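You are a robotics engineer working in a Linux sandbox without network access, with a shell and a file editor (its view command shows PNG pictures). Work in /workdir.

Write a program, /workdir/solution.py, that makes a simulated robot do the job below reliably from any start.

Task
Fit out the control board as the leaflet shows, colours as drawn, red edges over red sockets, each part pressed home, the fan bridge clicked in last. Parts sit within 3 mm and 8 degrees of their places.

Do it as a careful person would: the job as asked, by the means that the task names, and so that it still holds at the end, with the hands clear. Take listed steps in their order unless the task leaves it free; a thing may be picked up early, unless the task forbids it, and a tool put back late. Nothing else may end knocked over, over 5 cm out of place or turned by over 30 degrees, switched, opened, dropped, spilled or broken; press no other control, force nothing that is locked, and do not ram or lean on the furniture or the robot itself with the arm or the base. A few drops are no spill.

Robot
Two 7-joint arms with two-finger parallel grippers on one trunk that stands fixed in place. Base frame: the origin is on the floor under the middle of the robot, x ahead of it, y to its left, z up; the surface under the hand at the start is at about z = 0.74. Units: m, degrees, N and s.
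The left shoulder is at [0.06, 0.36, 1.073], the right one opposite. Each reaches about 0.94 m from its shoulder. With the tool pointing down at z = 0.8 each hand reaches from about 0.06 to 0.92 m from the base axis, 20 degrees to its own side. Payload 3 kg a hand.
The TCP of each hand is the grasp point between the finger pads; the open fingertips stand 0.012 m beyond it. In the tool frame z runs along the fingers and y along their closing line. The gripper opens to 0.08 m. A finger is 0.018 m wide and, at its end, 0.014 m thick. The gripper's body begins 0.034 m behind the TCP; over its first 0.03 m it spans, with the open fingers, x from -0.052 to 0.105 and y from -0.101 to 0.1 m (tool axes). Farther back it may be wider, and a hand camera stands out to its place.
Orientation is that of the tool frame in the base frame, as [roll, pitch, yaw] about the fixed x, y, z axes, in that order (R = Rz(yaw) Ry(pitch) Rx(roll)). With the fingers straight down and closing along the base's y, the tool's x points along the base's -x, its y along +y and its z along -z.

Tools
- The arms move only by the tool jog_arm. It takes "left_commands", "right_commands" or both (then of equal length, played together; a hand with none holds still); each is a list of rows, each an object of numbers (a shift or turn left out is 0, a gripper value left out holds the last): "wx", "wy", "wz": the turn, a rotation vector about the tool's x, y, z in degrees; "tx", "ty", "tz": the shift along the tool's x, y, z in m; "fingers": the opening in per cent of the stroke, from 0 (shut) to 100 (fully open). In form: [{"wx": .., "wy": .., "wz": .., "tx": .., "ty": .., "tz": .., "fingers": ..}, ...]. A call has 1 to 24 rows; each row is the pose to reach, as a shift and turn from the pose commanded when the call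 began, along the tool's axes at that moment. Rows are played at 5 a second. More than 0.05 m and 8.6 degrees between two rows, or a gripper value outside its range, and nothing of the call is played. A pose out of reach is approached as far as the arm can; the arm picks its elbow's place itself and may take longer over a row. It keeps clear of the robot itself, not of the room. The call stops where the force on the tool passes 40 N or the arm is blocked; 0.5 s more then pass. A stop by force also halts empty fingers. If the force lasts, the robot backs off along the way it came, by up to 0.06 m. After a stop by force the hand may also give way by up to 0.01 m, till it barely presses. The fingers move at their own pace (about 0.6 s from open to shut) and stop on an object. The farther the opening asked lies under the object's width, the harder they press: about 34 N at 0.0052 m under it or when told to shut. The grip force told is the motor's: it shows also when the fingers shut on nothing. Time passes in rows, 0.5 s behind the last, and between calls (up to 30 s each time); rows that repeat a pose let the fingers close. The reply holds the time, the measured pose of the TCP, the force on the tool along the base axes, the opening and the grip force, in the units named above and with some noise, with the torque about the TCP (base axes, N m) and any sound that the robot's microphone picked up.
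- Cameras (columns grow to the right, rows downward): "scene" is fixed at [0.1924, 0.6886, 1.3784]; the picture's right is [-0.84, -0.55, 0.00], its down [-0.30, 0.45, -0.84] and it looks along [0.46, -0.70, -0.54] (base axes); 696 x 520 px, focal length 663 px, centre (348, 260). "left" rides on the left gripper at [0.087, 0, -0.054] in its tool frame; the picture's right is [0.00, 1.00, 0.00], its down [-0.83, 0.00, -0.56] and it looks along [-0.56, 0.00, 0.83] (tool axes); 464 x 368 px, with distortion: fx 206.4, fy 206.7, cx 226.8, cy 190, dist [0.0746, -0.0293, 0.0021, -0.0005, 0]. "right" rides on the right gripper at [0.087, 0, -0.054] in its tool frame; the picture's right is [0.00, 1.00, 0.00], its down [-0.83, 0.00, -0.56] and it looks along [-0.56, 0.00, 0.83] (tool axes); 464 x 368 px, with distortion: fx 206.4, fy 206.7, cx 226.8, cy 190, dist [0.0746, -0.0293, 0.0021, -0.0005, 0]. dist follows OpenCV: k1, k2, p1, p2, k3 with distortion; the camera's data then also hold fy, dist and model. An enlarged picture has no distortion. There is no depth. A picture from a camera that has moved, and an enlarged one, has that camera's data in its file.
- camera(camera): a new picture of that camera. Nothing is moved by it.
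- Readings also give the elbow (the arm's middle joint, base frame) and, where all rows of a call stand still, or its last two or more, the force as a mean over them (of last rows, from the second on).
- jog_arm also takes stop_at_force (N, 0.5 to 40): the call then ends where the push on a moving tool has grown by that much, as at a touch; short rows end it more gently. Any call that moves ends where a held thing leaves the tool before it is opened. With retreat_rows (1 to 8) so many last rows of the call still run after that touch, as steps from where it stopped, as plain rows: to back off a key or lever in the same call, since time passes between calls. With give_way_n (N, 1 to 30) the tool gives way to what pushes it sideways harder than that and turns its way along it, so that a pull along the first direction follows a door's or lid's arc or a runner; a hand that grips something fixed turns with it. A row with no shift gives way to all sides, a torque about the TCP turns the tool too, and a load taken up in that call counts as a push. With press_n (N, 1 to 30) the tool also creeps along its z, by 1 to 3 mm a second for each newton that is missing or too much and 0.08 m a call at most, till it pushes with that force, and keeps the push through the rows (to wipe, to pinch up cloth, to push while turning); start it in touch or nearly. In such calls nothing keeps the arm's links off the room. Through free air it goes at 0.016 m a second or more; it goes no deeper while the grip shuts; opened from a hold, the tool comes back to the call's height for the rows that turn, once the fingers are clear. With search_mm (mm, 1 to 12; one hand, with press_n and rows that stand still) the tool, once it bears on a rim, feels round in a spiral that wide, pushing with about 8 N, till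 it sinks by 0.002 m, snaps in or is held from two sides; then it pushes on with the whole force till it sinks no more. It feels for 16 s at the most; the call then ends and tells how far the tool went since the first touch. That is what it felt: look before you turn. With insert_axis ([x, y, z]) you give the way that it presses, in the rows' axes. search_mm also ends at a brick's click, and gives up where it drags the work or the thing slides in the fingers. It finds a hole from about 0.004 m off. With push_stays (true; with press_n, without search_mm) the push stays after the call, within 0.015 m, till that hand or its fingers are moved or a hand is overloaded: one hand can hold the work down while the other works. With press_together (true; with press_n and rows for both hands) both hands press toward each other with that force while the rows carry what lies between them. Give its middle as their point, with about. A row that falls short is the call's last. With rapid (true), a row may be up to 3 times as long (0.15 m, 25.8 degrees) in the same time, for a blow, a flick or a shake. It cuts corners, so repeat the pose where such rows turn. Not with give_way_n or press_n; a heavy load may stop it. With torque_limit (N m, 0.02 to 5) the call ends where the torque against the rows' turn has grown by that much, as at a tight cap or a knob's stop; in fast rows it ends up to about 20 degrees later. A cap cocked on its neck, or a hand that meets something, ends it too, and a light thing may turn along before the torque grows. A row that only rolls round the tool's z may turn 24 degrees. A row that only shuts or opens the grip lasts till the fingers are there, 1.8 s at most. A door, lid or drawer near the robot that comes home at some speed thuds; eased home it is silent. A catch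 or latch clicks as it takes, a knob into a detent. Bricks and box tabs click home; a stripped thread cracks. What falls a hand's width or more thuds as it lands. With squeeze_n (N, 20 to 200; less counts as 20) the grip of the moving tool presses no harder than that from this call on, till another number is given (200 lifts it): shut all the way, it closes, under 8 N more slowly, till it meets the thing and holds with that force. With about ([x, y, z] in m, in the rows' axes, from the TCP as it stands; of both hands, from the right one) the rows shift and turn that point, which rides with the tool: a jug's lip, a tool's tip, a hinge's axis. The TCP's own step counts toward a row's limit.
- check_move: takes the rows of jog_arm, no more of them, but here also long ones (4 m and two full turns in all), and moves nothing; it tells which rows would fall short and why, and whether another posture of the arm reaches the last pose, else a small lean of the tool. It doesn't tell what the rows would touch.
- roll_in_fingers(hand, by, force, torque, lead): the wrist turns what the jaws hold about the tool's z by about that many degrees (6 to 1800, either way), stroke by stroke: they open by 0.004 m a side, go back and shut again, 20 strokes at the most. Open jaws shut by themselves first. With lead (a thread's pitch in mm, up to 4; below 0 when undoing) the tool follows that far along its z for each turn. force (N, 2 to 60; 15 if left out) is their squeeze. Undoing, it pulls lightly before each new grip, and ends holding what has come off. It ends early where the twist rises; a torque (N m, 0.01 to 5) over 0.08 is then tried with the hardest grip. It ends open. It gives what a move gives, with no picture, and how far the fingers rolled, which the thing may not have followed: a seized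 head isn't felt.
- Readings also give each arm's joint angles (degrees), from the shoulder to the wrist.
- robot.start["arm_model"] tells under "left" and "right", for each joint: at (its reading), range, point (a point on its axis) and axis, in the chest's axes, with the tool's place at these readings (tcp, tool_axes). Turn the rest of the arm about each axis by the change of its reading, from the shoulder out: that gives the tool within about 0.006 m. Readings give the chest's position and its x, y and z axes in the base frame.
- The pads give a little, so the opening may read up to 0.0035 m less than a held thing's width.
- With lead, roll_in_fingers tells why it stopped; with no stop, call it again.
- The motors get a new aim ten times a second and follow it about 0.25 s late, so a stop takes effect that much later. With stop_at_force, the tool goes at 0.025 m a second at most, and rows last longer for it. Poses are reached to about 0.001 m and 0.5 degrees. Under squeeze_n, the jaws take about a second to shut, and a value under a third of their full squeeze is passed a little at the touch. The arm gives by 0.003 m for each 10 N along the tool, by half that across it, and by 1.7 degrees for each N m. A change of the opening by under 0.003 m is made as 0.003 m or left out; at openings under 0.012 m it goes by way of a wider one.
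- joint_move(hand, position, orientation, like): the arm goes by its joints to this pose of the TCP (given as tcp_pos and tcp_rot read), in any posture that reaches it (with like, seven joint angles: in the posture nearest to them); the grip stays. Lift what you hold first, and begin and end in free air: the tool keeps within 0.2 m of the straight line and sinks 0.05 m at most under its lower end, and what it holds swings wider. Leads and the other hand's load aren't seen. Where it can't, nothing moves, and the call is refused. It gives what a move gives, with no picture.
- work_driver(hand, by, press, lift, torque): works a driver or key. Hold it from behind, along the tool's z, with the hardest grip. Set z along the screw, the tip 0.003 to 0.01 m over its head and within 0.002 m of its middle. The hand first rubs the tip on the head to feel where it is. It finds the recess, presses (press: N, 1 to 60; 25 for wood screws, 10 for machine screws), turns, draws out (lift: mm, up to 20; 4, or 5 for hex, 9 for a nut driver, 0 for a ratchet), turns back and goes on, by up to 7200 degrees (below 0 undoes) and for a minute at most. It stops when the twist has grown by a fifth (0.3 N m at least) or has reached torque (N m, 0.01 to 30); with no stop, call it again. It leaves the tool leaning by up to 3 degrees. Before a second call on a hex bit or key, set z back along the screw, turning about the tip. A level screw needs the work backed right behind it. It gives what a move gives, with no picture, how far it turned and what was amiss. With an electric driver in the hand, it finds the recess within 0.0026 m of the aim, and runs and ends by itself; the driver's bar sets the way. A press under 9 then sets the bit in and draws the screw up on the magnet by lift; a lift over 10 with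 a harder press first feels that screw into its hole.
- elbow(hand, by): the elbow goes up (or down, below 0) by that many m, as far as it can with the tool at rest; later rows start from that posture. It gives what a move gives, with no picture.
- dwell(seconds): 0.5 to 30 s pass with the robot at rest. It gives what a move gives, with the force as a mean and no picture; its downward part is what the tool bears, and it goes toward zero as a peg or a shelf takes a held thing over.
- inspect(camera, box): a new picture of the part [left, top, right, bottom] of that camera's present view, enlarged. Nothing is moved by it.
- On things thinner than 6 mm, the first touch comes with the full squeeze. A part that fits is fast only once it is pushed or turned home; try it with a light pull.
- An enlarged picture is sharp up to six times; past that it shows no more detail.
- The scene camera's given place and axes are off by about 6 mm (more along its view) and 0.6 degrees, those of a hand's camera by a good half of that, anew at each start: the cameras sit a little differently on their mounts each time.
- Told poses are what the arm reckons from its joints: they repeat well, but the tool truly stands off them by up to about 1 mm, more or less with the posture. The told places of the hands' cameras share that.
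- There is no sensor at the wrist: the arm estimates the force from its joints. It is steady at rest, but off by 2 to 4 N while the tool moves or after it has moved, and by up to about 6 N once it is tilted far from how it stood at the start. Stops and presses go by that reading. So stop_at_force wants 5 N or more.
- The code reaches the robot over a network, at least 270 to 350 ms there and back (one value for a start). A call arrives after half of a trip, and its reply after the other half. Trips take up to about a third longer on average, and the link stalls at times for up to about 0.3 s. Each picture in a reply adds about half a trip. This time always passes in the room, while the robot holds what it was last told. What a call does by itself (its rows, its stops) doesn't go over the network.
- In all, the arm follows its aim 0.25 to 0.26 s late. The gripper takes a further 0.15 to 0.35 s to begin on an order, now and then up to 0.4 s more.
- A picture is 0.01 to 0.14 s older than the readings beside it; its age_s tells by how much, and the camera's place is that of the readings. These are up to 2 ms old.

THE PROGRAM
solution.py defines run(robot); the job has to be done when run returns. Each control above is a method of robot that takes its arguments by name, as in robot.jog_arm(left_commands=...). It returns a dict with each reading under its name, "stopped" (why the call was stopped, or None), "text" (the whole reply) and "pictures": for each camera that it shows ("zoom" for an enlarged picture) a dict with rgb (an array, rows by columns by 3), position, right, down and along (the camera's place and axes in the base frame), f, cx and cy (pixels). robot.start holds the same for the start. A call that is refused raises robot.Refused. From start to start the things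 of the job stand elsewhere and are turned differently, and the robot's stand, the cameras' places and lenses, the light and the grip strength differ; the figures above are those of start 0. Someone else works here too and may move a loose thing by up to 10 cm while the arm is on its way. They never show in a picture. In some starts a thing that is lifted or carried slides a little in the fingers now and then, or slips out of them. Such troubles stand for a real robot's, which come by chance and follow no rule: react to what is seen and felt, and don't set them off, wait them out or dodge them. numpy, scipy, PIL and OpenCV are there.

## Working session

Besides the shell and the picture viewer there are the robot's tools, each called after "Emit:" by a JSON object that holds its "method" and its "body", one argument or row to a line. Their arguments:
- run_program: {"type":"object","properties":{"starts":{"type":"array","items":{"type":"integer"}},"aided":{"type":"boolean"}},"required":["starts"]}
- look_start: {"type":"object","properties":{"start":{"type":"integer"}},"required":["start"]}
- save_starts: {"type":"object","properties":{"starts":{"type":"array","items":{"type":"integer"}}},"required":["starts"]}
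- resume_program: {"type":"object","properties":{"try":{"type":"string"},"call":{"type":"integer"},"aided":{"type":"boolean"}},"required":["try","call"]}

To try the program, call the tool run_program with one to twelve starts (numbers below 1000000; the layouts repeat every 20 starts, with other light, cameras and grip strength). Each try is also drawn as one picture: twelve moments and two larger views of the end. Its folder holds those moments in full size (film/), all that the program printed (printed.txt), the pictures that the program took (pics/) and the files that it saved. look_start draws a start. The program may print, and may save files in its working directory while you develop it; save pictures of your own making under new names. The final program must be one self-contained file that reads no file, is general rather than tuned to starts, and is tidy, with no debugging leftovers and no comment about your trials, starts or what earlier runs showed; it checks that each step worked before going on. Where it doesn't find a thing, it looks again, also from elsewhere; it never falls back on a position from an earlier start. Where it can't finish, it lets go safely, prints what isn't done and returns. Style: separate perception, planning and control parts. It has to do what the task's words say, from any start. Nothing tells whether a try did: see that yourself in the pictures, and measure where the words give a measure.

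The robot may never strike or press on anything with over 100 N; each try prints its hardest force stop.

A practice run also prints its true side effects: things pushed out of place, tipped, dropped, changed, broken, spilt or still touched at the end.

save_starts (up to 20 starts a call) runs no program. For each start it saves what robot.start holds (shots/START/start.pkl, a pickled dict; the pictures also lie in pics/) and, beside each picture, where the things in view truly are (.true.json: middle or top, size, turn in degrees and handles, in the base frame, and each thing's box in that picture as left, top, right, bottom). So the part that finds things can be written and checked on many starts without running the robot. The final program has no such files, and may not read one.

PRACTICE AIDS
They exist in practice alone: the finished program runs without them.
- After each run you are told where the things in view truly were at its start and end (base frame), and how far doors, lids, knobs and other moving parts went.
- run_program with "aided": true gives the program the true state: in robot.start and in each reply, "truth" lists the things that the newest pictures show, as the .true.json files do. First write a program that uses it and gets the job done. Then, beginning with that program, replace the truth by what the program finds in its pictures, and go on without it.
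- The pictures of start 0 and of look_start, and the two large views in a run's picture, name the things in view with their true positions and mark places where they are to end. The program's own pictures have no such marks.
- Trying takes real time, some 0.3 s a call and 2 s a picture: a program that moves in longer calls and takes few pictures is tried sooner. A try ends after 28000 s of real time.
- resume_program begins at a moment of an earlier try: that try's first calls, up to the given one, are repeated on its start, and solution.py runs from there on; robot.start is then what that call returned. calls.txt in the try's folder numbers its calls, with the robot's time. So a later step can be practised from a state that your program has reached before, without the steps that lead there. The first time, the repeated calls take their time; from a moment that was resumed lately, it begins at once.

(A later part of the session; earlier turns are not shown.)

View /workdir/v/sc0.png

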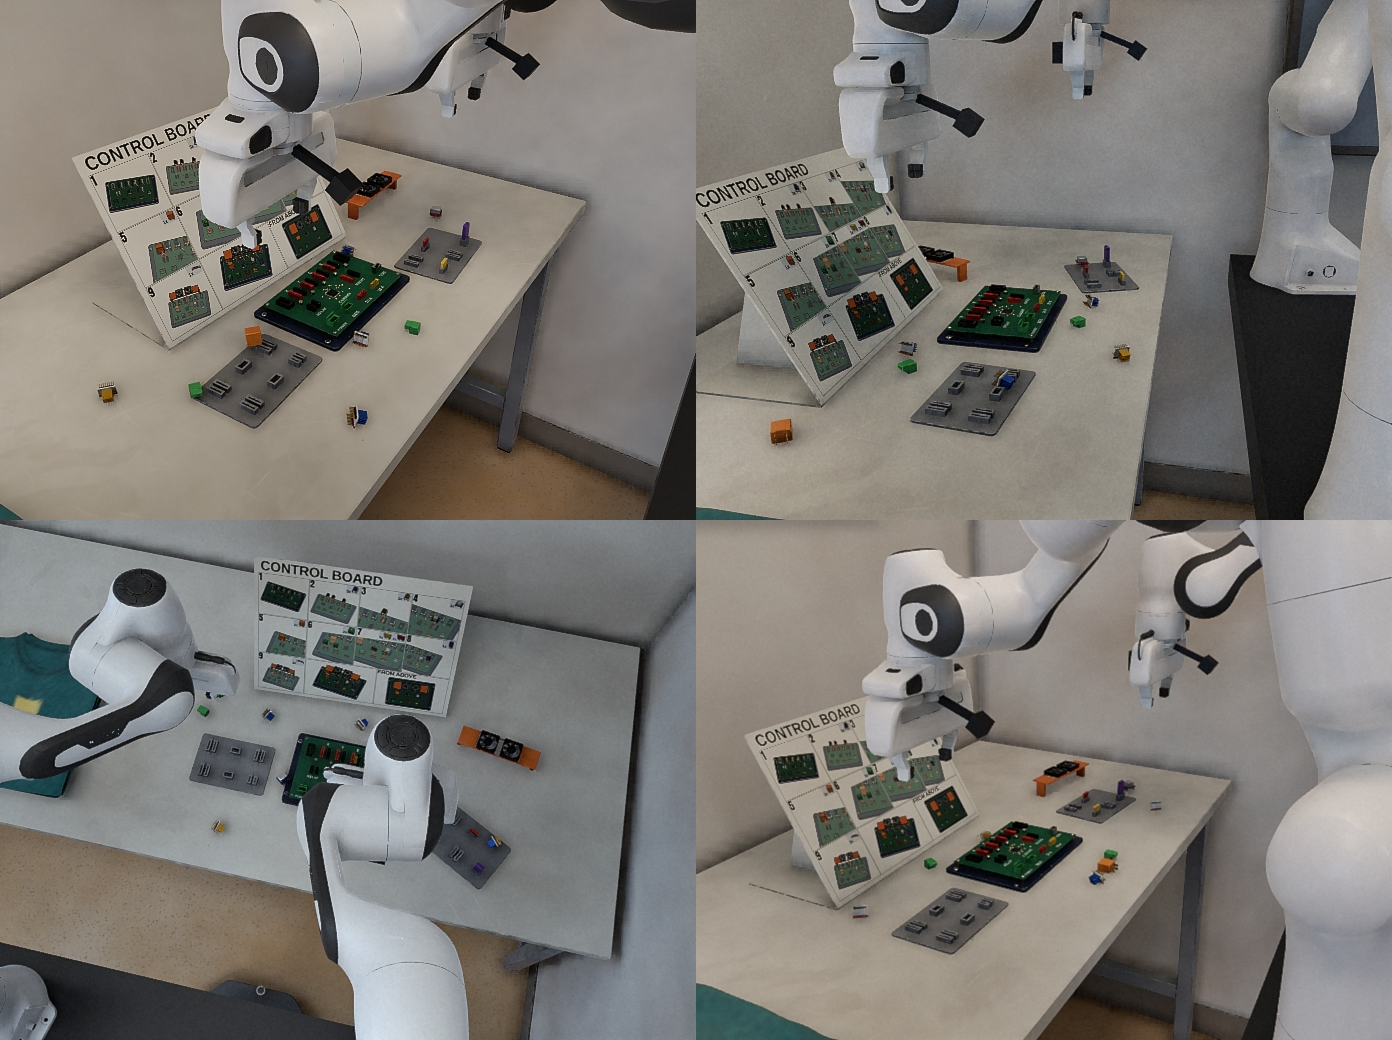

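View /workdir/v/sc4.png

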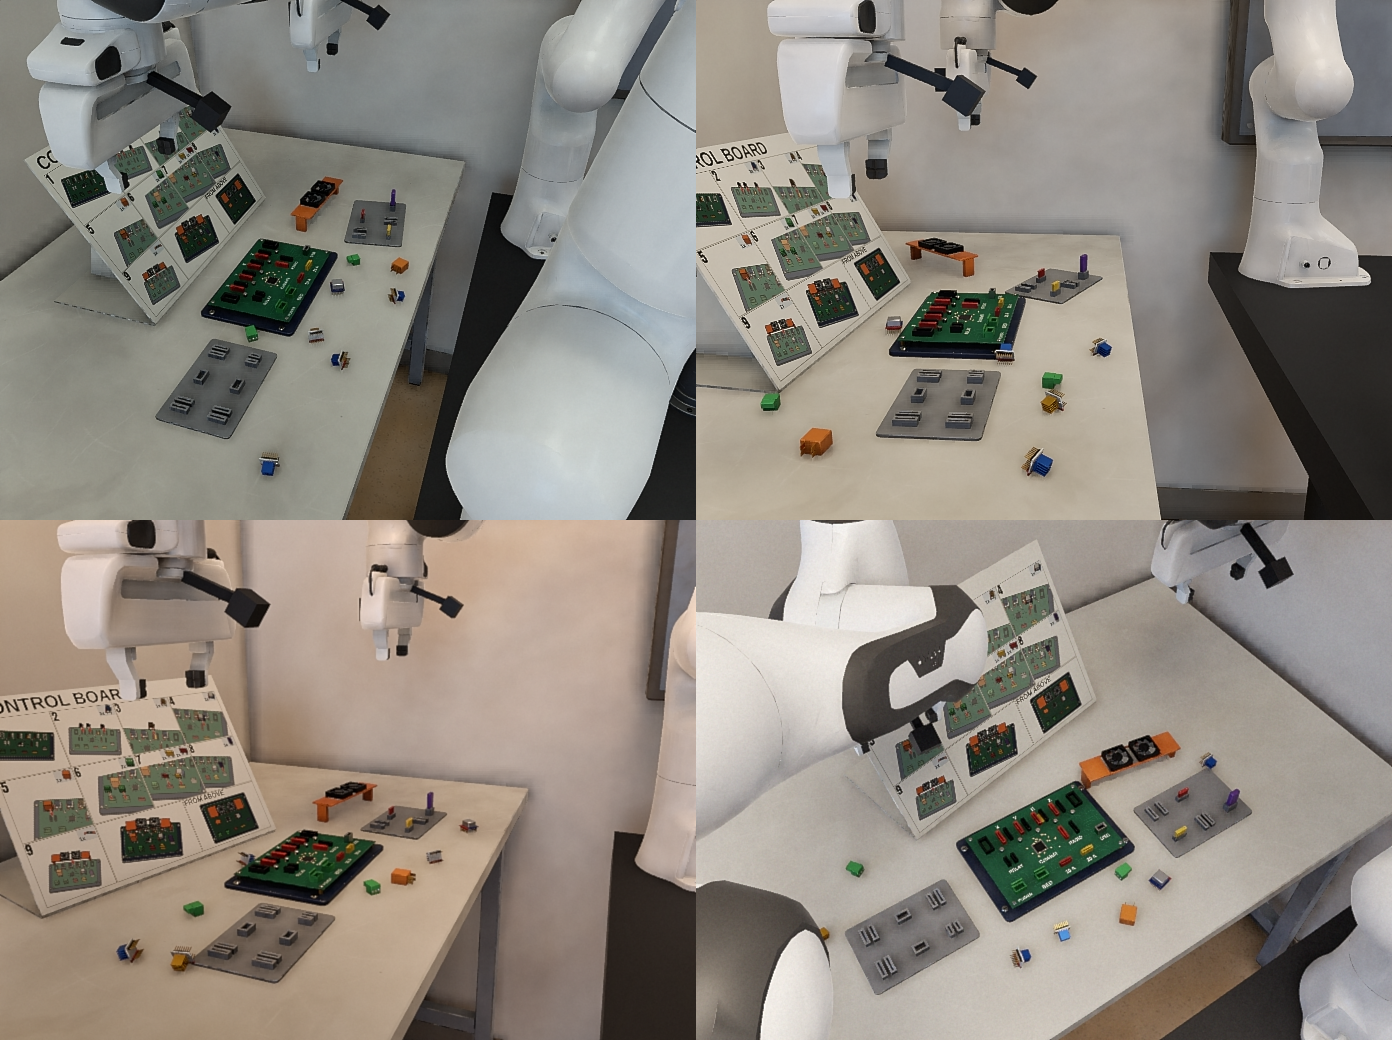

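```bash
cd /workdir; python3 -c "
import json,glob,pickle
for s in range(9,20):
    T={}
    for c in ['scene','left','right']:
        for t in json.load(open(f'shots/{s}/pics/000_{c}.true.json'))['things']:
            T[(t['name'],tuple(t['centre']))]=t
    print('==',s)
    for k in sorted(T):
        t=T[k]
        if t['name'][:5] in ('blade','firmw') and t['tilt']==0: continue
        print('  ',t['name'][:7],*t['centre'],int(t['yaw']),t['tilt'],end=';')
    print()
for s in range(20):
    d=pickle.load(open(f'shots/{s}/start.pkl','rb'))
    p=d['pictures']
    print(s,d['left_tcp_pos'],d['right_tcp_pos'],d['left_tcp_rot'],d['chest position'],p['scene']['position'],p['scene']['f'],p['left']['f'],p['left']['cx'],p['left']['cy'],p['left']['rgb'].shape,p['scene']['rgb'].shape)
"
```

```text
== 9
   fan bri 0.846 -0.269 0.763 -1 0;   parts h 0.605 0.187 0.746 -101 0;   parts h 0.658 -0.335 0.748 -90 0;   radio m 0.696 0.121 0.75 160 180;   relay 0.507 -0.144 0.748 92 90;   stepper 0.481 0.21 0.749 147 106;   stepper 0.548 -0.03 0.749 -166 106;   stepper 0.684 -0.211 0.749 -52 106;   stepper 0.767 0.101 0.749 51 106;   termina 0.609 0.098 0.749 85 88;   termina 0.667 0.205 0.751 70 110;
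== 10
   fan bri 0.675 -0.465 0.763 123 0;   leaflet 0.823 -0.1 0.873 -90 0;   parts h 0.462 -0.331 0.748 -73 0;   parts h 0.552 0.115 0.746 -90 0;   radio m 0.436 -0.138 0.75 13 0;   relay 0.551 0.174 0.752 148 90;   stepper 0.401 0.014 0.749 -106 106;   stepper 0.451 -0.196 0.749 -148 106;   stepper 0.458 0.198 0.749 -144 106;   stepper 0.705 0.16 0.749 5 106;   termina 0.454 0.006 0.747 105 90;   termina 0.548 0.234 0.747 -22 90;
== 11
   fan bri 0.656 -0.28 0.763 -100 0;   leaflet 0.873 -0.081 0.873 -87 0;   parts h 0.494 -0.257 0.748 -112 0;   parts h 0.636 0.232 0.746 -87 0;   radio m 0.488 -0.088 0.75 -154 0;   relay 0.735 -0.004 0.748 178 90;   stepper 0.523 -0.046 0.749 -61 106;   stepper 0.592 0.158 0.753 137 106;   stepper 0.636 -0.438 0.749 -35 106;   stepper 0.657 0.11 0.749 -27 106;   termina 0.458 0.047 0.747 -138 90;   termina 0.496 0.147 0.747 -142 90;
== 12
   fan bri 0.673 -0.311 0.763 -80 0;   parts h 0.552 -0.292 0.748 -90 0;   parts h 0.651 0.223 0.746 -93 0;   radio m 0.481 -0.096 0.75 17 0;   relay 0.701 0.31 0.751 71 90;   stepper 0.482 -0.174 0.749 67 106;   stepper 0.487 0.132 0.749 75 106;   stepper 0.517 -0.457 0.749 -118 106;   stepper 0.703 0.102 0.749 -159 106;   termina 0.431 -0.058 0.747 30 90;   termina 0.492 0.037 0.747 -8 90;
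== 13
   fan bri 0.778 -0.446 0.763 169 0;   parts h 0.509 -0.346 0.748 -80 0;   parts h 0.615 0.135 0.746 -90 0;   radio m 0.584 -0.49 0.75 45 0;   relay 0.471 -0.093 0.748 56 90;   stepper 0.434 -0.035 0.749 30 106;   stepper 0.516 -0.04 0.749 32 106;   stepper 0.702 0.071 0.749 -157 106;   stepper 0.735 0.148 0.749 0 106;   termina 0.489 0.085 0.747 -108 90;   termina 0.779 0.141 0.747 -133 90;
== 14
   fan bri 0.772 -0.327 0.763 -95 0;   parts h 0.585 -0.297 0.748 -81 0;   parts h 0.691 0.223 0.746 -97 0;   radio m 0.543 -0.173 0.75 37 0;   relay 0.734 0.277 0.76 -93 0;   stepper 0.497 0.118 0.749 -17 106;   stepper 0.511 0.194 0.749 -61 106;   stepper 0.538 -0.103 0.749 -53 106;   stepper 0.742 0.105 0.749 30 106;   termina 0.638 0.176 0.751 166 90;   termina 0.79 0.194 0.747 81 90;
== 15
   fan bri 0.886 -0.339 0.763 -14 0;   leaflet 0.904 -0.021 0.873 -89 0;   parts h 0.531 -0.325 0.748 -95 0;   parts h 0.615 0.185 0.746 -90 0;   radio m 0.686 -0.329 0.75 90 0;   relay 0.765 0.049 0.748 -124 90;   stepper 0.497 0.037 0.749 125 106;   stepper 0.507 0.159 0.749 -157 106;   stepper 0.522 -0.014 0.749 119 106;   stepper 0.706 -0.271 0.749 30 106;   termina 0.466 -0.087 0.747 -89 90;   termina 0.766 -0.025 0.747 -158 90;
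== 16
   fan bri 0.881 -0.382 0.763 163 0;   leaflet 0.892 -0.04 0.873 -95 0;   parts h 0.598 -0.327 0.748 -86 0;   parts h 0.665 0.185 0.746 -90 0;   radio m 0.479 -0.225 0.75 44 0;   relay 0.58 0.101 0.748 -160 90;   stepper 0.51 -0.102 0.749 12 106;   stepper 0.531 0.121 0.749 106 106;   stepper 0.532 0.013 0.749 84 106;   stepper 0.539 0.186 0.749 -160 106;   termina 0.541 -0.169 0.747 -83 90;   termina 0.794 0.237 0.747 -82 90;
== 17
   fan bri 0.714 -0.276 0.763 102 0;   leaflet 0.895 -0.059 0.873 -86 0;   parts h 0.57 -0.297 0.748 -92 0;   parts h 0.615 0.185 0.746 -90 0;   radio m 0.439 -0.233 0.75 123 0;   relay 0.573 0.215 0.752 73 90;   stepper 0.432 -0.072 0.749 -146 106;   stepper 0.506 0.255 0.749 170 106;   stepper 0.536 0.038 0.749 -105 106;   stepper 0.705 0.117 0.749 -112 106;   termina 0.744 -0.136 0.747 9 90;   termina 0.806 0.241 0.747 -17 90;
== 18
   fan bri 0.841 -0.299 0.763 178 0;   parts h 0.576 -0.282 0.748 -90 0;   parts h 0.689 0.212 0.746 -88 0;   radio m 0.745 0.098 0.75 93 0;   relay 0.714 0.173 0.76 -85 0;   stepper 0.499 -0.008 0.749 125 106;   stepper 0.518 0.064 0.749 41 106;   stepper 0.634 0.076 0.751 40 70;   stepper 0.699 -0.248 0.749 112 106;   termina 0.485 0.149 0.747 44 90;   termina 0.539 -0.084 0.747 -18 90;
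== 19
   fan bri 0.831 -0.422 0.763 -165 0;   parts h 0.615 -0.335 0.748 -90 0;   parts h 0.649 0.136 0.746 -86 0;   radio m 0.538 -0.453 0.75 -2 0;   relay 0.719 0.155 0.75 -139 85;   stepper 0.479 -0.103 0.749 166 106;   stepper 0.532 -0.164 0.749 -78 106;   stepper 0.551 0.104 0.749 160 106;   stepper 0.785 0.121 0.749 19 106;   termina 0.53 -0.024 0.747 -145 90;   termina 0.743 0.068 0.747 48 90;
0 [0.6257, 0.1564, 1.0001] [0.583, -0.2548, 1.0359] [180.0, 0.0, -179.9] [-0.0001, -0.0001, 1.0728] [0.1924 0.6886 1.3784] 663.4 206.4 226.8 190.0 (368, 464, 3) (520, 696, 3)
1 [0.6098, 0.1522, 1.0127] [0.4507, -0.268, 1.0944] [180.0, 0.0, 180.0] [0.0002, 0.0001, 1.073] [0.2485 0.8884 1.1561] 650.4 206.4 226.8 190.0 (368, 464, 3) (520, 696, 3)
2 [0.6216, 0.1226, 1.0605] [0.4878, -0.2568, 1.0587] [180.0, 0.0, -180.0] [-0.0001, 0.0, 1.0731] [ 0.1283 -0.2738  2.1335] 714.3 206.4 226.8 190.0 (368, 464, 3) (520, 696, 3)
3 [0.6458, 0.184, 0.9893] [0.4708, -0.2886, 1.0041] [180.0, 0.0, 179.9] [-0.0003, -0.0, 1.0729] [0.0519 0.9512 1.3053] 714.3 206.4 226.8 190.0 (368, 464, 3) (520, 696, 3)
4 [0.5113, 0.184, 1.0804] [0.4634, -0.2631, 1.0722] [-180.0, 0.0, -180.0] [-0.0001, -0.0002, 1.0728] [0.1269 0.6669 1.3646] 584.5 206.4 226.8 190.0 (368, 464, 3) (520, 696, 3)
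5 [0.6042, 0.2961, 1.0161] [0.6034, -0.2496, 1.0199] [-180.0, 0.2, -179.9] [-0.0001, -0.0001, 1.073] [0.4049 0.8709 1.0959] 692.2 206.4 226.8 190.0 (368, 464, 3) (520, 696, 3)
6 [0.5761, 0.1622, 1.0519] [0.5161, -0.3255, 1.054] [-180.0, 0.0, -179.9] [-0.0001, -0.0, 1.0731] [0.1728 0.669  1.1094] 642.9 206.4 226.8 190.0 (368, 464, 3) (520, 696, 3)
7 [0.5688, 0.0078, 1.0275] [0.5346, -0.4461, 1.0802] [180.0, 0.0, -180.0] [0.0001, 0.0001, 1.073] [0.0066 0.1661 1.6215] 686.8 206.4 226.8 190.0 (368, 464, 3) (520, 696, 3)
8 [0.5742, 0.158, 1.0245] [0.449, -0.2939, 1.0782] [-180.0, 0.0, -179.9] [-0.0001, 0.0, 1.0729] [-0.085  -0.0085  1.5038] 360.3 206.4 226.8 190.0 (368, 464, 3) (520, 696, 3)
9 [0.5895, 0.3037, 1.0602] [0.5454, -0.2805, 0.9997] [-180.0, 0.0, 180.0] [-0.0002, -0.0, 1.0729] [0.4156 1.0312 1.5409] 714.3 206.4 226.8 190.0 (368, 464, 3) (520, 696, 3)
10 [0.5964, 0.1548, 1.0272] [0.5035, -0.2856, 1.0472] [-180.0, 0.0, -180.0] [-0.0, -0.0001, 1.0731] [0.2257 0.6399 1.4207] 689.6 206.4 226.8 190.0 (368, 464, 3) (520, 696, 3)
11 [0.5508, 0.2107, 0.9968] [0.6218, -0.2895, 0.9873] [180.0, -0.1, -179.9] [0.0001, 0.0, 1.0731] [ 0.2517 -0.0264  1.724 ] 637.3 206.4 226.8 190.0 (368, 464, 3) (520, 696, 3)
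12 [0.4938, 0.1527, 0.998] [0.5489, -0.2528, 1.0597] [-180.0, 0.0, 180.0] [-0.0, 0.0, 1.073] [ 0.2086 -0.2291  2.1158] 714.3 206.4 226.8 190.0 (368, 464, 3) (520, 696, 3)
13 [0.5111, 0.068, 0.997] [0.4857, -0.3434, 1.0647] [-180.0, 0.0, 180.0] [-0.0002, 0.0002, 1.073] [0.5657 0.5592 1.462 ] 597.1 206.4 226.8 190.0 (368, 464, 3) (520, 696, 3)
14 [0.5301, 0.193, 0.9978] [0.5707, -0.3401, 1.0084] [180.0, 0.0, -179.9] [-0.0001, 0.0001, 1.0731] [ 0.3034 -0.0494  1.775 ] 570.8 206.4 226.8 190.0 (368, 464, 3) (520, 696, 3)
15 [0.5263, 0.0819, 1.0037] [0.5568, -0.4035, 0.9983] [180.0, 0.0, 180.0] [0.0002, 0.0001, 1.0731] [0.2851 0.6026 1.3919] 706.7 206.4 226.8 190.0 (368, 464, 3) (520, 696, 3)
16 [0.6539, 0.1907, 1.0004] [0.5015, -0.3756, 1.0563] [180.0, 0.0, 179.9] [0.0001, -0.0001, 1.073] [ 0.2733 -0.0483  1.8319] 627.4 206.4 226.8 190.0 (368, 464, 3) (520, 696, 3)
17 [0.6467, 0.1907, 1.0007] [0.4746, -0.1968, 1.0181] [180.0, 0.0, -180.0] [-0.0001, -0.0001, 1.073] [ 0.3769 -0.1727  1.8059] 602.4 206.4 226.8 190.0 (368, 464, 3) (520, 696, 3)
18 [0.5043, 0.2503, 1.0389] [0.5434, -0.1924, 1.0698] [180.0, 0.0, 180.0] [-0.0001, 0.0002, 1.0729] [0.1968 0.7084 1.2053] 714.3 206.4 226.8 190.0 (368, 464, 3) (520, 696, 3)
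19 [0.4994, 0.1523, 1.0077] [0.4177, -0.3332, 1.0348] [-180.0, 0.0, 180.0] [-0.0001, -0.0001, 1.0731] [ 0.4564 -0.1937  1.8239] 571.7 206.4 226.8 190.0 (368, 464, 3) (520, 696, 3)
```

View /workdir/v/sc8.png

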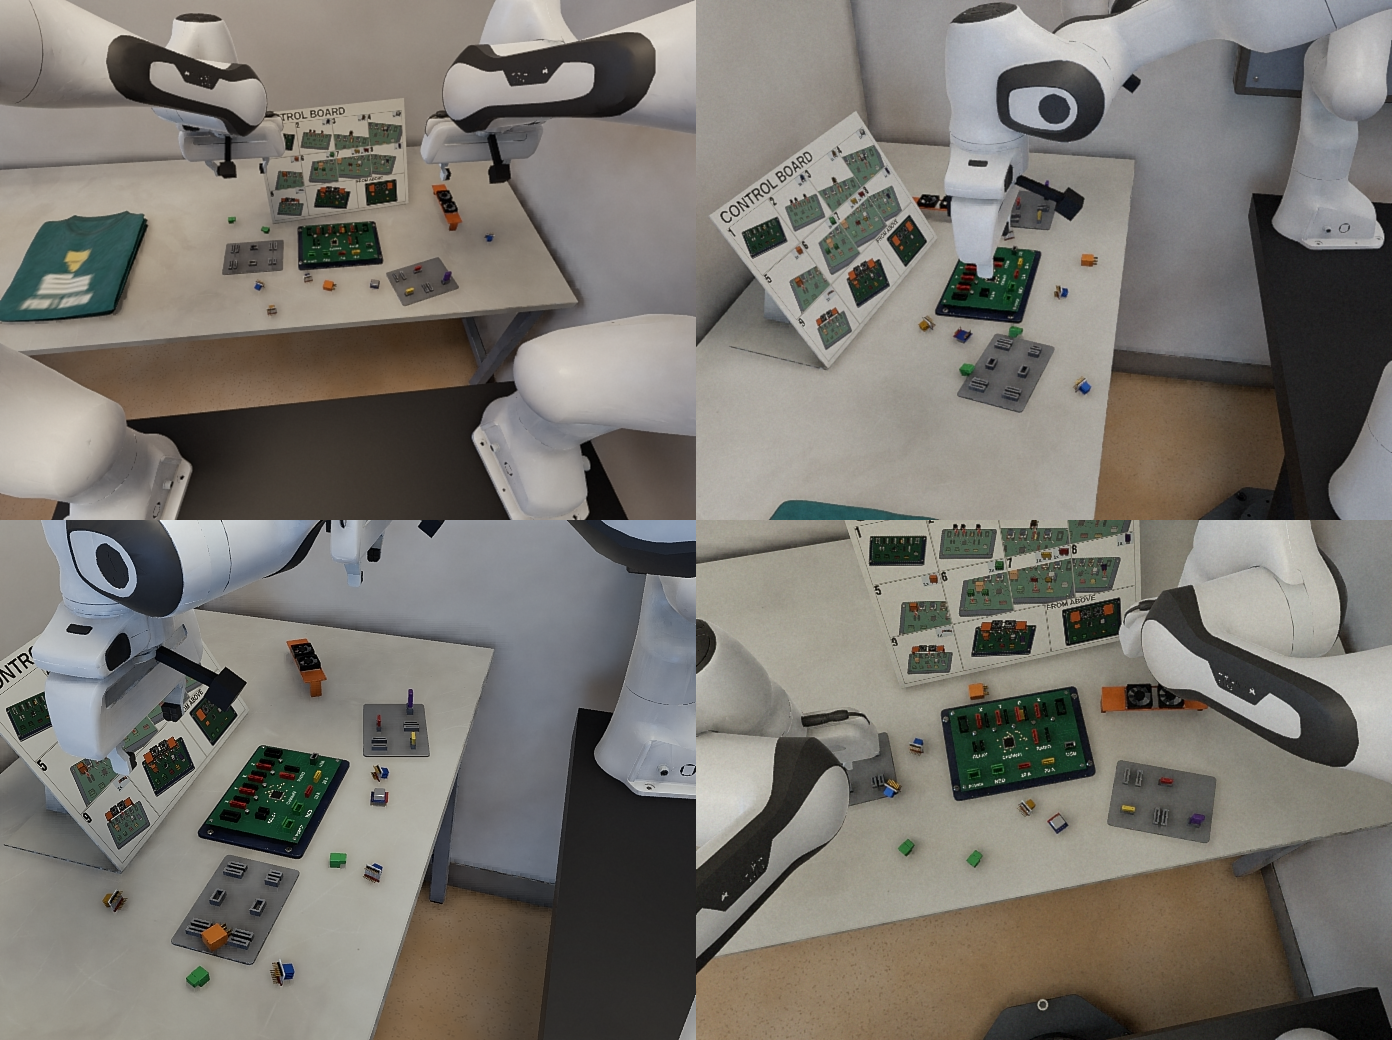

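```bash
cd /workdir; cat > dev/xbase.py <<'EOF'
import numpy as np, cv2, time, pickle, os, sys
from scipy.spatial.transform import Rotation as Rot
def R_of(rpy): return Rot.from_euler('xyz', rpy, degrees=True).as_matrix()
def Rz(a): return Rot.from_euler('z', a, degrees=True).as_matrix()
def Ry(a): return Rot.from_euler('y', a, degrees=True).as_matrix()
def Rx(a): return Rot.from_euler('x', a, degrees=True).as_matrix()
DOWN=np.diag([-1.,1,-1])
CAMP=np.array([0.087,0,-0.054]); CAMA=np.array([-0.5615,0,0.8275])
class X:
    def __init__(s, robot):
        s.r=robot; s.last=robot.start; s.n=0
        s.cmd={h:(np.array(robot.start[h+'_tcp_pos']),R_of(robot.start[h+'_tcp_rot'])) for h in ('left','right')}
    def meas(s,h): return np.array(s.last[h+'_tcp_pos']),R_of(s.last[h+'_tcp_rot'])
    def move(s,h,p,R,fingers=None,step=0.045,astep=8,**kw):
        p=np.array(p,float)
        while True:
            p0,R0=s.cmd[h]
            d=R0.T@(p-p0); w=Rot.from_matrix(R0.T@R).as_rotvec(degrees=True)
            n=max(1,int(np.ceil(max(np.linalg.norm(d)/step,np.linalg.norm(w)/astep))))
            m=min(n,24); rows=[]
            for i in range(1,m+1):
                a=i/n
                row=dict(zip(('tx','ty','tz','wx','wy','wz'),map(float,np.r_[d*a,w*a])))
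                if fingers is not None: row['fingers']=fingers
                rows.append(row)
            s.last=s.r.jog_arm(**{h+'_commands':rows},**kw)
            a=m/n
            s.cmd[h]=(p0+R0@d*a,R0@Rot.from_rotvec(w*a,degrees=True).as_matrix())
            if s.last['stopped']:
                print('STOP',s.last['stopped']); s.cmd[h]=s.meas(h); return s.last
            if m==n:
                e=np.linalg.norm(s.meas(h)[0]-p)
                if e>0.003: print('short',e, s.last['text'][:300])
                return s.last
    def save(s,name,rep):
        pickle.dump(rep,open(name+'.pkl','wb'))
        for c,p in rep.get('pictures',{}).items():
            cv2.imwrite(f'{name}_{c}.png',p['rgb'][:,:,::-1])
    def look(s,h,target,dist,R):
        s.move(h,np.array(target)-R@(CAMP+CAMA*dist),R)
EOF
cat > dev/e1.py <<'EOF'
def run(robot):
    x=X(robot)
    print(os.getcwd(), os.path.exists('/workdir/dev/xbase.py'), sys.version)
    print(robot.start.get('truth'))
    # leaflet
    x.move('right',[0.45,-0.35,1.05],DOWN)
    print(x.last['text']); print(x.last.keys(), x.last['pictures'].keys())
    R=Rz(-5)@Ry(-22)@DOWN
    x.look('left',[0.87,-0.02,0.87],0.30,R)
    print(x.last['text'])
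    x.save('leaf',robot.camera(camera='left'))
    t=time.time()
    r=robot.inspect(camera='left',box=[60,60,400,330]); x.save('leafz',r); print(r['text'], {k:(v if k!='rgb' else v.shape) for k,v in r['pictures']['zoom'].items()},time.time()-t)
    k=0
    for v in range(3):
        for u in range(3):
            r=robot.inspect(camera='left',box=[60+u*110,70+v*80,60+u*110+130,70+v*80+100]); x.save(f'leafz{k}',r); k+=1
            print(r['time'] if 'time' in r else None,r['pictures']['zoom']['rgb'].shape,r['pictures']['zoom']['f'])
    R=Ry(34)@DOWN
    x.look('left',[0.63,-0.04,0.75],0.22,R)
    print(x.last['text'])
    x.save('board',robot.camera(camera='left'))
    r=robot.inspect(camera='left',box=[110,100,350,280]); x.save('boardz',r)
    print(r.get('truth'))
EOF
cat dev/xbase.py dev/e1.py > solution.py
```

```text
(no output)
```

Emit:
{"method": "run_program", "body": {
  "starts": [0],
  "aided": true
}}

```text
start 0: the program ran to its end; ended at 12 s after 16 calls; force stops 0; side effects: none; picture: runs/002_start0/film.png
truly, at the start (base frame, m): stepper driver middle [0.81, 0.308, 0.749], turned 140.0 degrees; terminal plug middle [0.711, 0.244, 0.751], turned 55.0 degrees; relay middle [0.71, 0.125, 0.762], turned -131.0 degrees; stepper driver middle [0.508, 0.162, 0.749], turned -142.0 degrees; terminal plug middle [0.538, -0.042, 0.747], turned -77.0 degrees; stepper driver middle [0.587, 0.025, 0.749], turned -85.0 degrees; blade fuse middle [0.57, -0.216, 0.756], turned -86.0 degrees; stepper driver middle [0.738, -0.17, 0.752], turned -94.0 degrees; firmware stick middle [0.578, -0.319, 0.766], turned -86.0 degrees; radio module middle [0.674, -0.393, 0.75], turned -67.0 degrees; blade fuse middle [0.63, -0.263,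 0.756], turned -86.0 degrees; fan bridge middle [0.808, -0.375, 0.763], turned -89.0 degrees; parts holder middle [0.665, 0.168, 0.746], turned -88.0 degrees; parts holder middle [0.602, -0.265, 0.748], turned -86.0 degrees; leaflet middle [0.889, -0.022, 0.873], turned -95.0 degrees
truly, at the end (base frame, m): stepper driver middle [0.81, 0.308, 0.749], turned 140.0 degrees; terminal plug middle [0.711, 0.244, 0.751], turned 55.0 degrees; relay middle [0.71, 0.125, 0.762], turned -131.0 degrees; stepper driver middle [0.508, 0.162, 0.749], turned -142.0 degrees; terminal plug middle [0.538, -0.042, 0.747], turned -77.0 degrees; stepper driver middle [0.587, 0.025, 0.749], turned -85.0 degrees; blade fuse middle [0.57, -0.216, 0.756], turned -86.0 degrees; stepper driver middle [0.738, -0.17, 0.752], turned -94.0 degrees; firmware stick middle [0.578, -0.319, 0.766], turned -86.0 degrees; radio module middle [0.674, -0.393, 0.75], turned -67.0 degrees; blade fuse middle [0.63, -0.263, 0.756], turned -86.0 degrees; fan bridge middle [0.808, -0.375, 0.763], turned -89.0 degrees; leaflet middle [0.889, -0.022, 0.873], turned -95.0 degrees; parts holder middle [0.665, 0.168, 0.746], turned -88.0 degrees; parts holder middle [0.602, -0.265, 0.748], turned -86.0 degrees
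0.0, 0.12]
right_width: 0.0801
right_grip_force: 0.0
right_joint angles: [2.6, -26.4, -1.1, 148.8, -0.6, 57.6, 1.9]
right_elbow: [-0.0071, -0.3639, 1.393]
left joints allow a turn about the tool's z of: [240.0, -90.0]
chest position: [-0.0, -0.0001, 1.0728]
chest axes: [[1.0, 0.0, -0.0001], [0.0, 1.0, 0.0], [0.0001, 0.0, 1.0]]
[{'name': 'stepper driver', 'centre': [0.81, 0.308, 0.749], 'size': [0.019, 0.023, 0.024], 'yaw': 140.0, 'tilt': 106, 'foot_top_z': [0.736, 0.761]}, {'name': 'terminal plug', 'centre': [0.711, 0.244, 0.751], 'size': [0.016, 0.014, 0.022], 'yaw': 55.0, 'tilt': 90, 'foot_top_z': [0.744, 0.758]}, {'name': 'relay', 'centre': [0.71, 0.125, 0.762], 'size': [0.022, 0.016, 0.032], 'yaw': -131.0, 'tilt': 0, 'foot_top_z': [0.746, 0.778]}, {'name': 'stepper driver', 'centre': [0.508, 0.162, 0.749], 'size': [0.019, 0.023, 0.024], 'yaw': -142.0, 'tilt': 106, 'foot_top_z': [0.736, 0.761]}, {'name': 'terminal plug', 'centre': [0.538, -0.042, 0.747], 'size': [0.016, 0.014, 0.022], 'yaw': -77.0, 'tilt': 90, 'foot_top_z': [0.74, 0.754]}, {'name': 'stepper driver', 'centre': [0.587, 0.025, 0.749], 'size': [0.019, 0.023, 0.024], 'yaw': -85.0, 'tilt': 106, 'foot_top_z': [0.736, 0.761]}, {'name': 'blade fuse', 'centre': [0.57, -0.216, 0.756], 'size': [0.019, 0.005, 0.019], 'yaw': -86.0, 'tilt': 0, 'foot_top_z': [0.746, 0.765]}, {'name': 'stepper driver', 'centre': [0.738, -0.17, 0.752], 'size': [0.019, 0.023, 0.024], 'yaw': -94.0, 'tilt': 59, 'foot_top_z': [0.738, 0.766]}, {'name': 'firmware stick', 'centre': [0.578, -0.319, 0.766], 'size': [0.017, 0.008, 0.041], 'yaw': -86.0, 'tilt': 0, 'foot_top_z': [0.746, 0.787]}, {'name': 'radio module', 'centre': [0.674, -0.393, 0.75], 'size': [0.026, 0.023, 0.02], 'yaw': -67.0, 'tilt': 0, 'foot_top_z': [0.74, 0.759]}, {'name': 'blade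 fuse', 'centre': [0.63, -0.263, 0.756], 'size': [0.019, 0.005, 0.019], 'yaw': -86.0, 'tilt': 0, 'foot_top_z': [0.746, 0.765]}, {'name': 'fan bridge', 'centre': [0.808, -0.375, 0.763], 'size': [0.168, 0.042, 0.046], 'yaw': -89.0, 'tilt': 0, 'foot_top_z': [0.74, 0.786]}, {'name': 'leaflet', 'centre': [0.889, -0.022, 0.873], 'size': [0.42, 0.193, 0.265], 'yaw': -95.0, 'tilt': 0, 'foot_top_z': [0.74, 1.005]}, {'name': 'parts holder', 'centre': [0.665, 0.168, 0.746], 'size': [0.16, 0.11, 0.013], 'yaw': -88.0, 'tilt': 0, 'foot_top_z': [0.74, 0.753]}, {'name': 'parts holder', 'centre': [0.602, -0.265, 0.748], 'size': [0.16, 0.11, 0.017], 'yaw': -86.0, 'tilt': 0, 'foot_top_z': [0.74, 0.757]}]
```

```bash
cd /workdir; ls -R runs/002_start0; cut -c1-600 runs/002_start0/printed.txt; cat runs/002_start0/calls.txt | cut -c1-200
```

```text
runs/002_start0:
board.pkl
board_left.png
boardz.pkl
boardz_zoom.png
calls.txt
film
film.png
leaf.pkl
leaf_left.png
leafz.pkl
leafz0.pkl
leafz0_zoom.png
leafz1.pkl
leafz1_zoom.png
leafz2.pkl
leafz2_zoom.png
leafz3.pkl
leafz3_zoom.png
leafz4.pkl
leafz4_zoom.png
leafz5.pkl
leafz5_zoom.png
leafz6.pkl
leafz6_zoom.png
leafz7.pkl
leafz7_zoom.png
leafz8.pkl
leafz8_zoom.png
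leafz_zoom.png
pics
printed.txt
solution.py

runs/002_start0/film:
00_0s.png
01_0s.png
02_5s.png
03_5s.png
04_5s.png
05_5s.png
06_11s.png
07_11s.png
08_11s.png
09_11s.png
10_12s.png
11_12s.png

runs/002_start0/pics:
000_left.json
000_left.png
000_right.json
000_right.png
000_scene.json
000_scene.png
003_left.json
003_left.png
004_zoom.json
004_zoom.png
005_zoom.json
005_zoom.png
006_zoom.json
006_zoom.png
008_zoom.json
008_zoom.png
009_zoom.json
009_zoom.png
010_zoom.json
010_zoom.png
011_zoom.json
011_zoom.png
012_zoom.json
012_zoom.png
013_zoom.json
013_zoom.png
014_zoom.json
014_zoom.png
017_left.json
017_left.png
018_zoom.json
018_zoom.png
/workdir/runs/002_start0 True 3.13.15 (main, Aug  5 2026, 12:25:43) [GCC 15.3.0]
[{'name': 'stepper driver', 'centre': [0.81, 0.308, 0.749], 'size': [0.019, 0.023, 0.024], 'yaw': 140.0, 'tilt': 106, 'foot_top_z': [0.736, 0.761]}, {'name': 'terminal plug', 'centre': [0.711, 0.244, 0.751], 'size': [0.016, 0.014, 0.022], 'yaw': 55.0, 'tilt': 90, 'foot_top_z': [0.744, 0.758]}, {'name': 'relay', 'centre': [0.71, 0.125, 0.762], 'size': [0.022, 0.016, 0.032], 'yaw': -131.0, 'tilt': 0, 'foot_top_z': [0.746, 0.778]}, {'name': 'stepper driver', 'centre': [0.508, 0.162, 0.749], 'size': [0.019, 0.023, 0.024], 'yaw': -142.0, 'tilt': 106, 'foot_top_z': [0.736, 0.761]}, {'name': 'termina
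time: 1.6
left_tcp_pos: [0.6255, 0.156, 1.0002]
left_tcp_rot: [180.0, -0.1, -179.9]
left_contact_force: [0.9, -1.9, 0.3]
left_ft_torque: [0.25, 0.22, 0.24]
left_width: 0.0801
left_grip_force: 0.0
left_joint angles: [15.5, 13.2, 4.5, 112.1, -1.2, 54.8, 20.8]
left_elbow: [0.205, 0.3131, 1.362]
right_tcp_pos: [0.4498, -0.3504, 1.0497]
right_tcp_rot: [179.9, 0.1, -180.0]
right_contact_force: [-0.5, 0.2, 0.5]
right_ft_torque: [-0.18, -0.03, -0.01]
right_width: 0.0801
right_grip_force: 0.0
right_joint angles: [2.6, -26.4, -1.1, 148.8, -0.5, 57.4, 1.8]
right_elbow: [-0.0069, -0.3651, 1.393]
right joints allow a turn about the tool's z of: [170.0, -260.0]
chest position: [-0.0003, -0.0001, 1.0728]
chest axes: [[1.0, -0.0002, 0.0001], [0.0002, 1.0, 0.0], [-0.0001, 0.0, 1.0]]
dict_keys(['stopped', 'text', 'time', 'left_tcp_pos', 'left_tcp_rot', 'left_contact_force', 'left_ft_torque', 'left_width', 'left_grip_force', 'left_joint angles', 'left_elbow', 'right_tcp_pos', 'right_tcp_rot', 'right_contact_force', 'right_ft_torque', 'right_width', 'right_grip_force', 'right_joint angles', 'right_elbow', "right joints allow a turn about the tool's z of", 'chest position', 'chest axes', 'truth', 'pictures']) dict_keys([])
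time: 3.5
left_tcp_pos: [0.7218, -0.0073, 1.02]
left_tcp_rot: [180.0, 21.6, 174.8]
left_contact_force: [1.1, -0.3, -0.4]
left_ft_torque: [0.0, 0.13, 0.04]
left_width: 0.0801
left_grip_force: 0.0
left_joint angles: [27.4, 30.5, 3.5, 89.1, -16.3, 41.8, 35.4]
left_elbow: [0.2631, 0.249, 1.3028]
right_tcp_pos: [0.4495, -0.3498, 1.0498]
right_tcp_rot: [-180.0, 0.0, -180.0]
right_contact_force: [-1.9, 0.4, 0.1]
right_ft_torque: [-0.2, -0.15, 0.04]
right_width: 0.0801
right_grip_force: 0.0
right_joint angles: [2.6, -26.4, -1.0, 148.8, -0.6, 57.6, 1.9]
right_elbow: [-0.0071, -0.3639, 1.393]
left joints allow a turn about the tool's z of: [260.0, -110.0]
chest position: [-0.0002, 0.0002, 1.0728]
chest axes: [[1.0, -0.0001, 0.0001], [0.0001, 1.0, -0.0003], [-0.0001, 0.0003, 1.0]]
1.41 times; it has an f, cx and cy of its own {'position': array([6.2230e-01, 1.0000e-04, 1.0371e+00]), 'right': array([0.0898, 0.9959, 0.0026]), 'down': array([ 0.556 , -0.0524,  0.8295]), 'along': array([ 0.8263, -0.0729, -0.5585]), 'f': 291.7, 'cx': 227.5, 'cy': 180.8, 'age_s': 0.117, 'rgb': (374, 464, 3)} 0.3375663757324219
None (374, 464, 3) 766.2
None (374, 464, 3) 742.0
None (374, 464, 3) 769.2
None (374, 464, 3) 768.7
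None (374, 464, 3) 742.0
None (374, 464, 3) 773.3
None (374, 464, 3) 765.2
None (374, 464, 3) 744.4
None (374, 464, 3) 768.3
short 0.034791041421858133 time: 11.2
left_tcp_pos: [0.6826, -0.0328, 0.9087]
left_tcp_rot: [-179.5, -21.2, 178.5]
left_contact_force: [2.1, -0.8, 1.1]
left_ft_torque: [0.24, 0.18, 0.07]
left_width: 0.0801
left_grip_force: 0.1
left_joint angles: [26.5, 72.7, 11.0, 23.9, 0.3, 102.0, 30.1]
left_elbow: [0.3451, 0.201, 1.09]
left
time: 11.2
left_tcp_pos: [0.6826, -0.0328, 0.9087]
left_tcp_rot: [-179.5, -21.2, 178.5]
left_contact_force: [2.1, -0.8, 1.1]
left_ft_torque: [0.24, 0.18, 0.07]
left_width: 0.0801
left_grip_force: 0.1
left_joint angles: [26.5, 72.7, 11.0, 23.9, 0.3, 102.0, 30.1]
left_elbow: [0.3451, 0.201, 1.09]
left hand out of reach, approached as far as the arm can: row 7 (row 7: the arm is stretched; short by 0.016 m and 6.0 degrees)
right_tcp_pos: [0.4498, -0.3501, 1.0495]
right_tcp_rot: [-180.0, 0.0, -180.0]
right_contact_force: [-0.6, -2.0, 1.9]
right_ft_torque: [0.0, 0.0, 0.12]
right_width: 0.0801
right_grip_force: 0.0
right_joint angles: [2.6, -26.4, -1.1, 148.8, -0.6, 57.6, 1.9]
right_elbow: [-0.0071, -0.3639, 1.393]
left joints allow a turn about the tool's z of: [240.0, -90.0]
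chest position: [-0.0, -0.0001, 1.0728]
chest axes: [[1.0, 0.0, -0.0001], [0.0, 1.0, 0.0], [0.0001, 0.0, 1.0]]
[{'name': 'stepper driver', 'centre': [0.81, 0.308, 0.749], 'size': [0.019, 0.023, 0.024], 'yaw': 140.0, 'tilt': 106, 'foot_top_z': [0.736, 0.761]}, {'name': 'terminal plug', 'centre': [0.711, 0.244, 0.751], 'size': [0.016, 0.014, 0.022], 'yaw': 55.0, 'tilt': 90, 'foot_top_z': [0.744, 0.758]}, {'name': 'relay', 'centre': [0.71, 0.125, 0.762], 'size': [0.022, 0.016, 0.032], 'yaw': -131.0, 'tilt': 0, 'foot_top_z': [0.746, 0.778]}, {'name': 'stepper driver', 'centre': [0.508, 0.162, 0.749], 'size': [0.019, 0.023, 0.024], 'yaw': -142.0, 'tilt': 106, 'foot_top_z': [0.736, 0.761]}, {'name': 'termina
1 1.6 s jog_arm
2 3.5 s jog_arm
3 3.8 s camera
4 4.3 s inspect
5 4.8 s inspect
6 5.3 s inspect
7 5.8 s inspect
8 6.3 s inspect
9 6.8 s inspect
10 7.3 s inspect
11 7.8 s inspect
12 8.2 s inspect
13 8.7 s inspect
14 11.2 s jog_arm
15 11.5 s camera
16 12.1 s inspect
```

View /workdir/runs/002_start0/film.png

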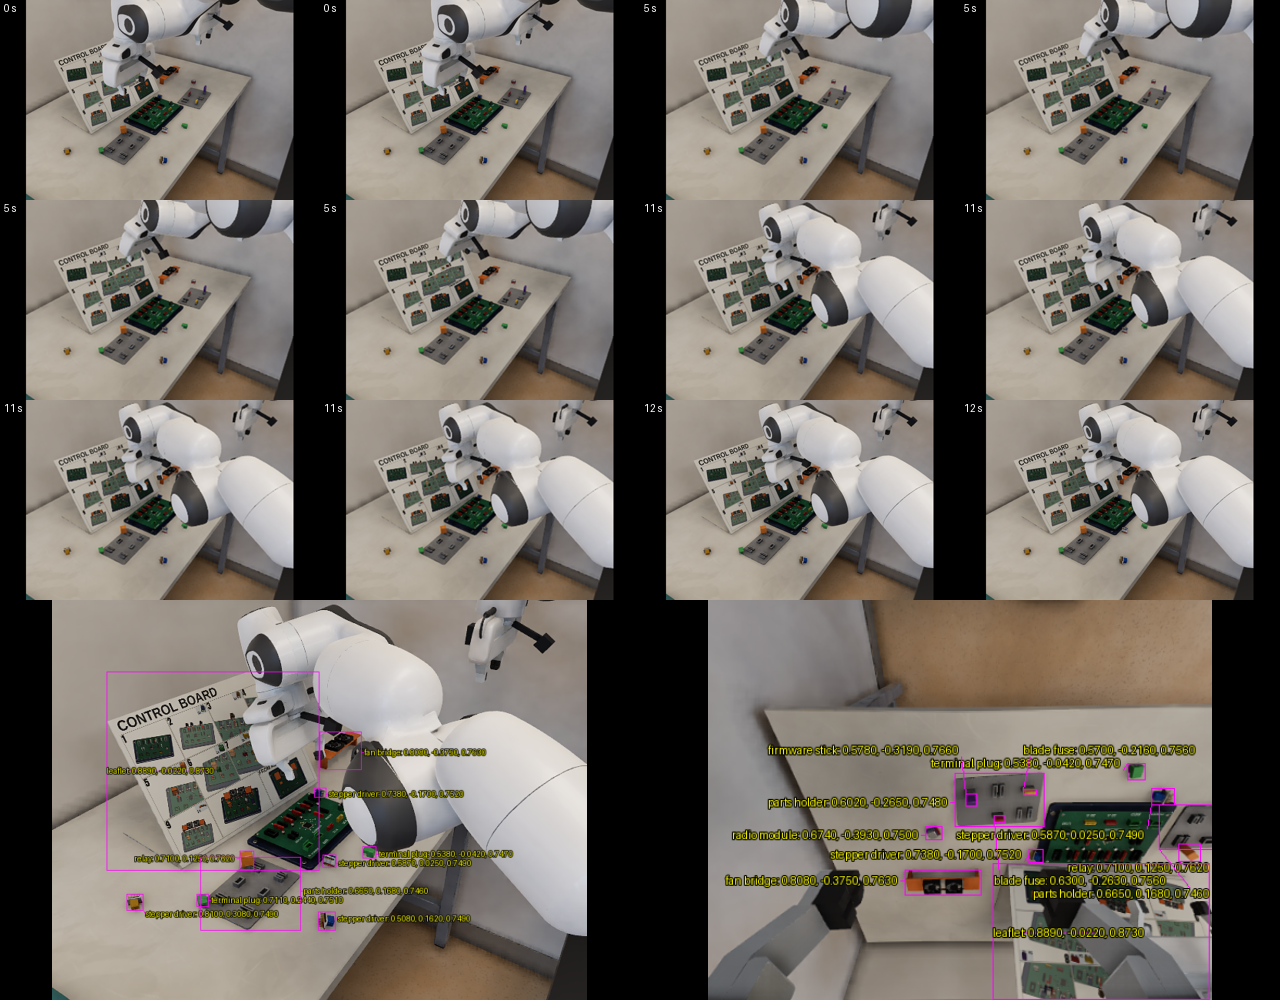

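```bash
cd /workdir; cat > dev/tile.py <<'EOF'
import sys,cv2,numpy as np
# tile.py out cols scale [rot] files...
out,cols,sc=sys.argv[1],int(sys.argv[2]),float(sys.argv[3]); fs=sys.argv[4:]
rot=False
if fs[0]=='rot': rot=True; fs=fs[1:]
ims=[cv2.imread(f) for f in fs]
if rot: ims=[i[::-1,::-1] for i in ims]
ims=[cv2.resize(i,None,fx=sc,fy=sc,interpolation=cv2.INTER_CUBIC if sc>=1 else cv2.INTER_AREA) for i in ims]
h=max(i.shape[0] for i in ims); w=max(i.shape[1] for i in ims)
W=np.zeros((h*((len(ims)+cols-1)//cols),w*cols,3),np.uint8)
for k,i in enumerate(ims):
    i=i.copy(); cv2.putText(i,fs[k].split('/')[-1][:-4],(3,12),0,0.4,(255,255,0),1)
    W[k//cols*h:k//cols*h+i.shape[0],k%cols*w:k%cols*w+i.shape[1]]=i
cv2.imwrite(out,W)
EOF
cd runs/002_start0; python3 ../../dev/tile.py ../../v/a.png 3 1.1 rot leafz{8,7,6,5,4,3,2,1,0}_zoom.png;  python3 ../../dev/tile.py ../../v/b.png 2 1.5 rot leaf_left.png leafz_zoom.png board_left.png boardz_zoom.png
```

```text
(no output)
```

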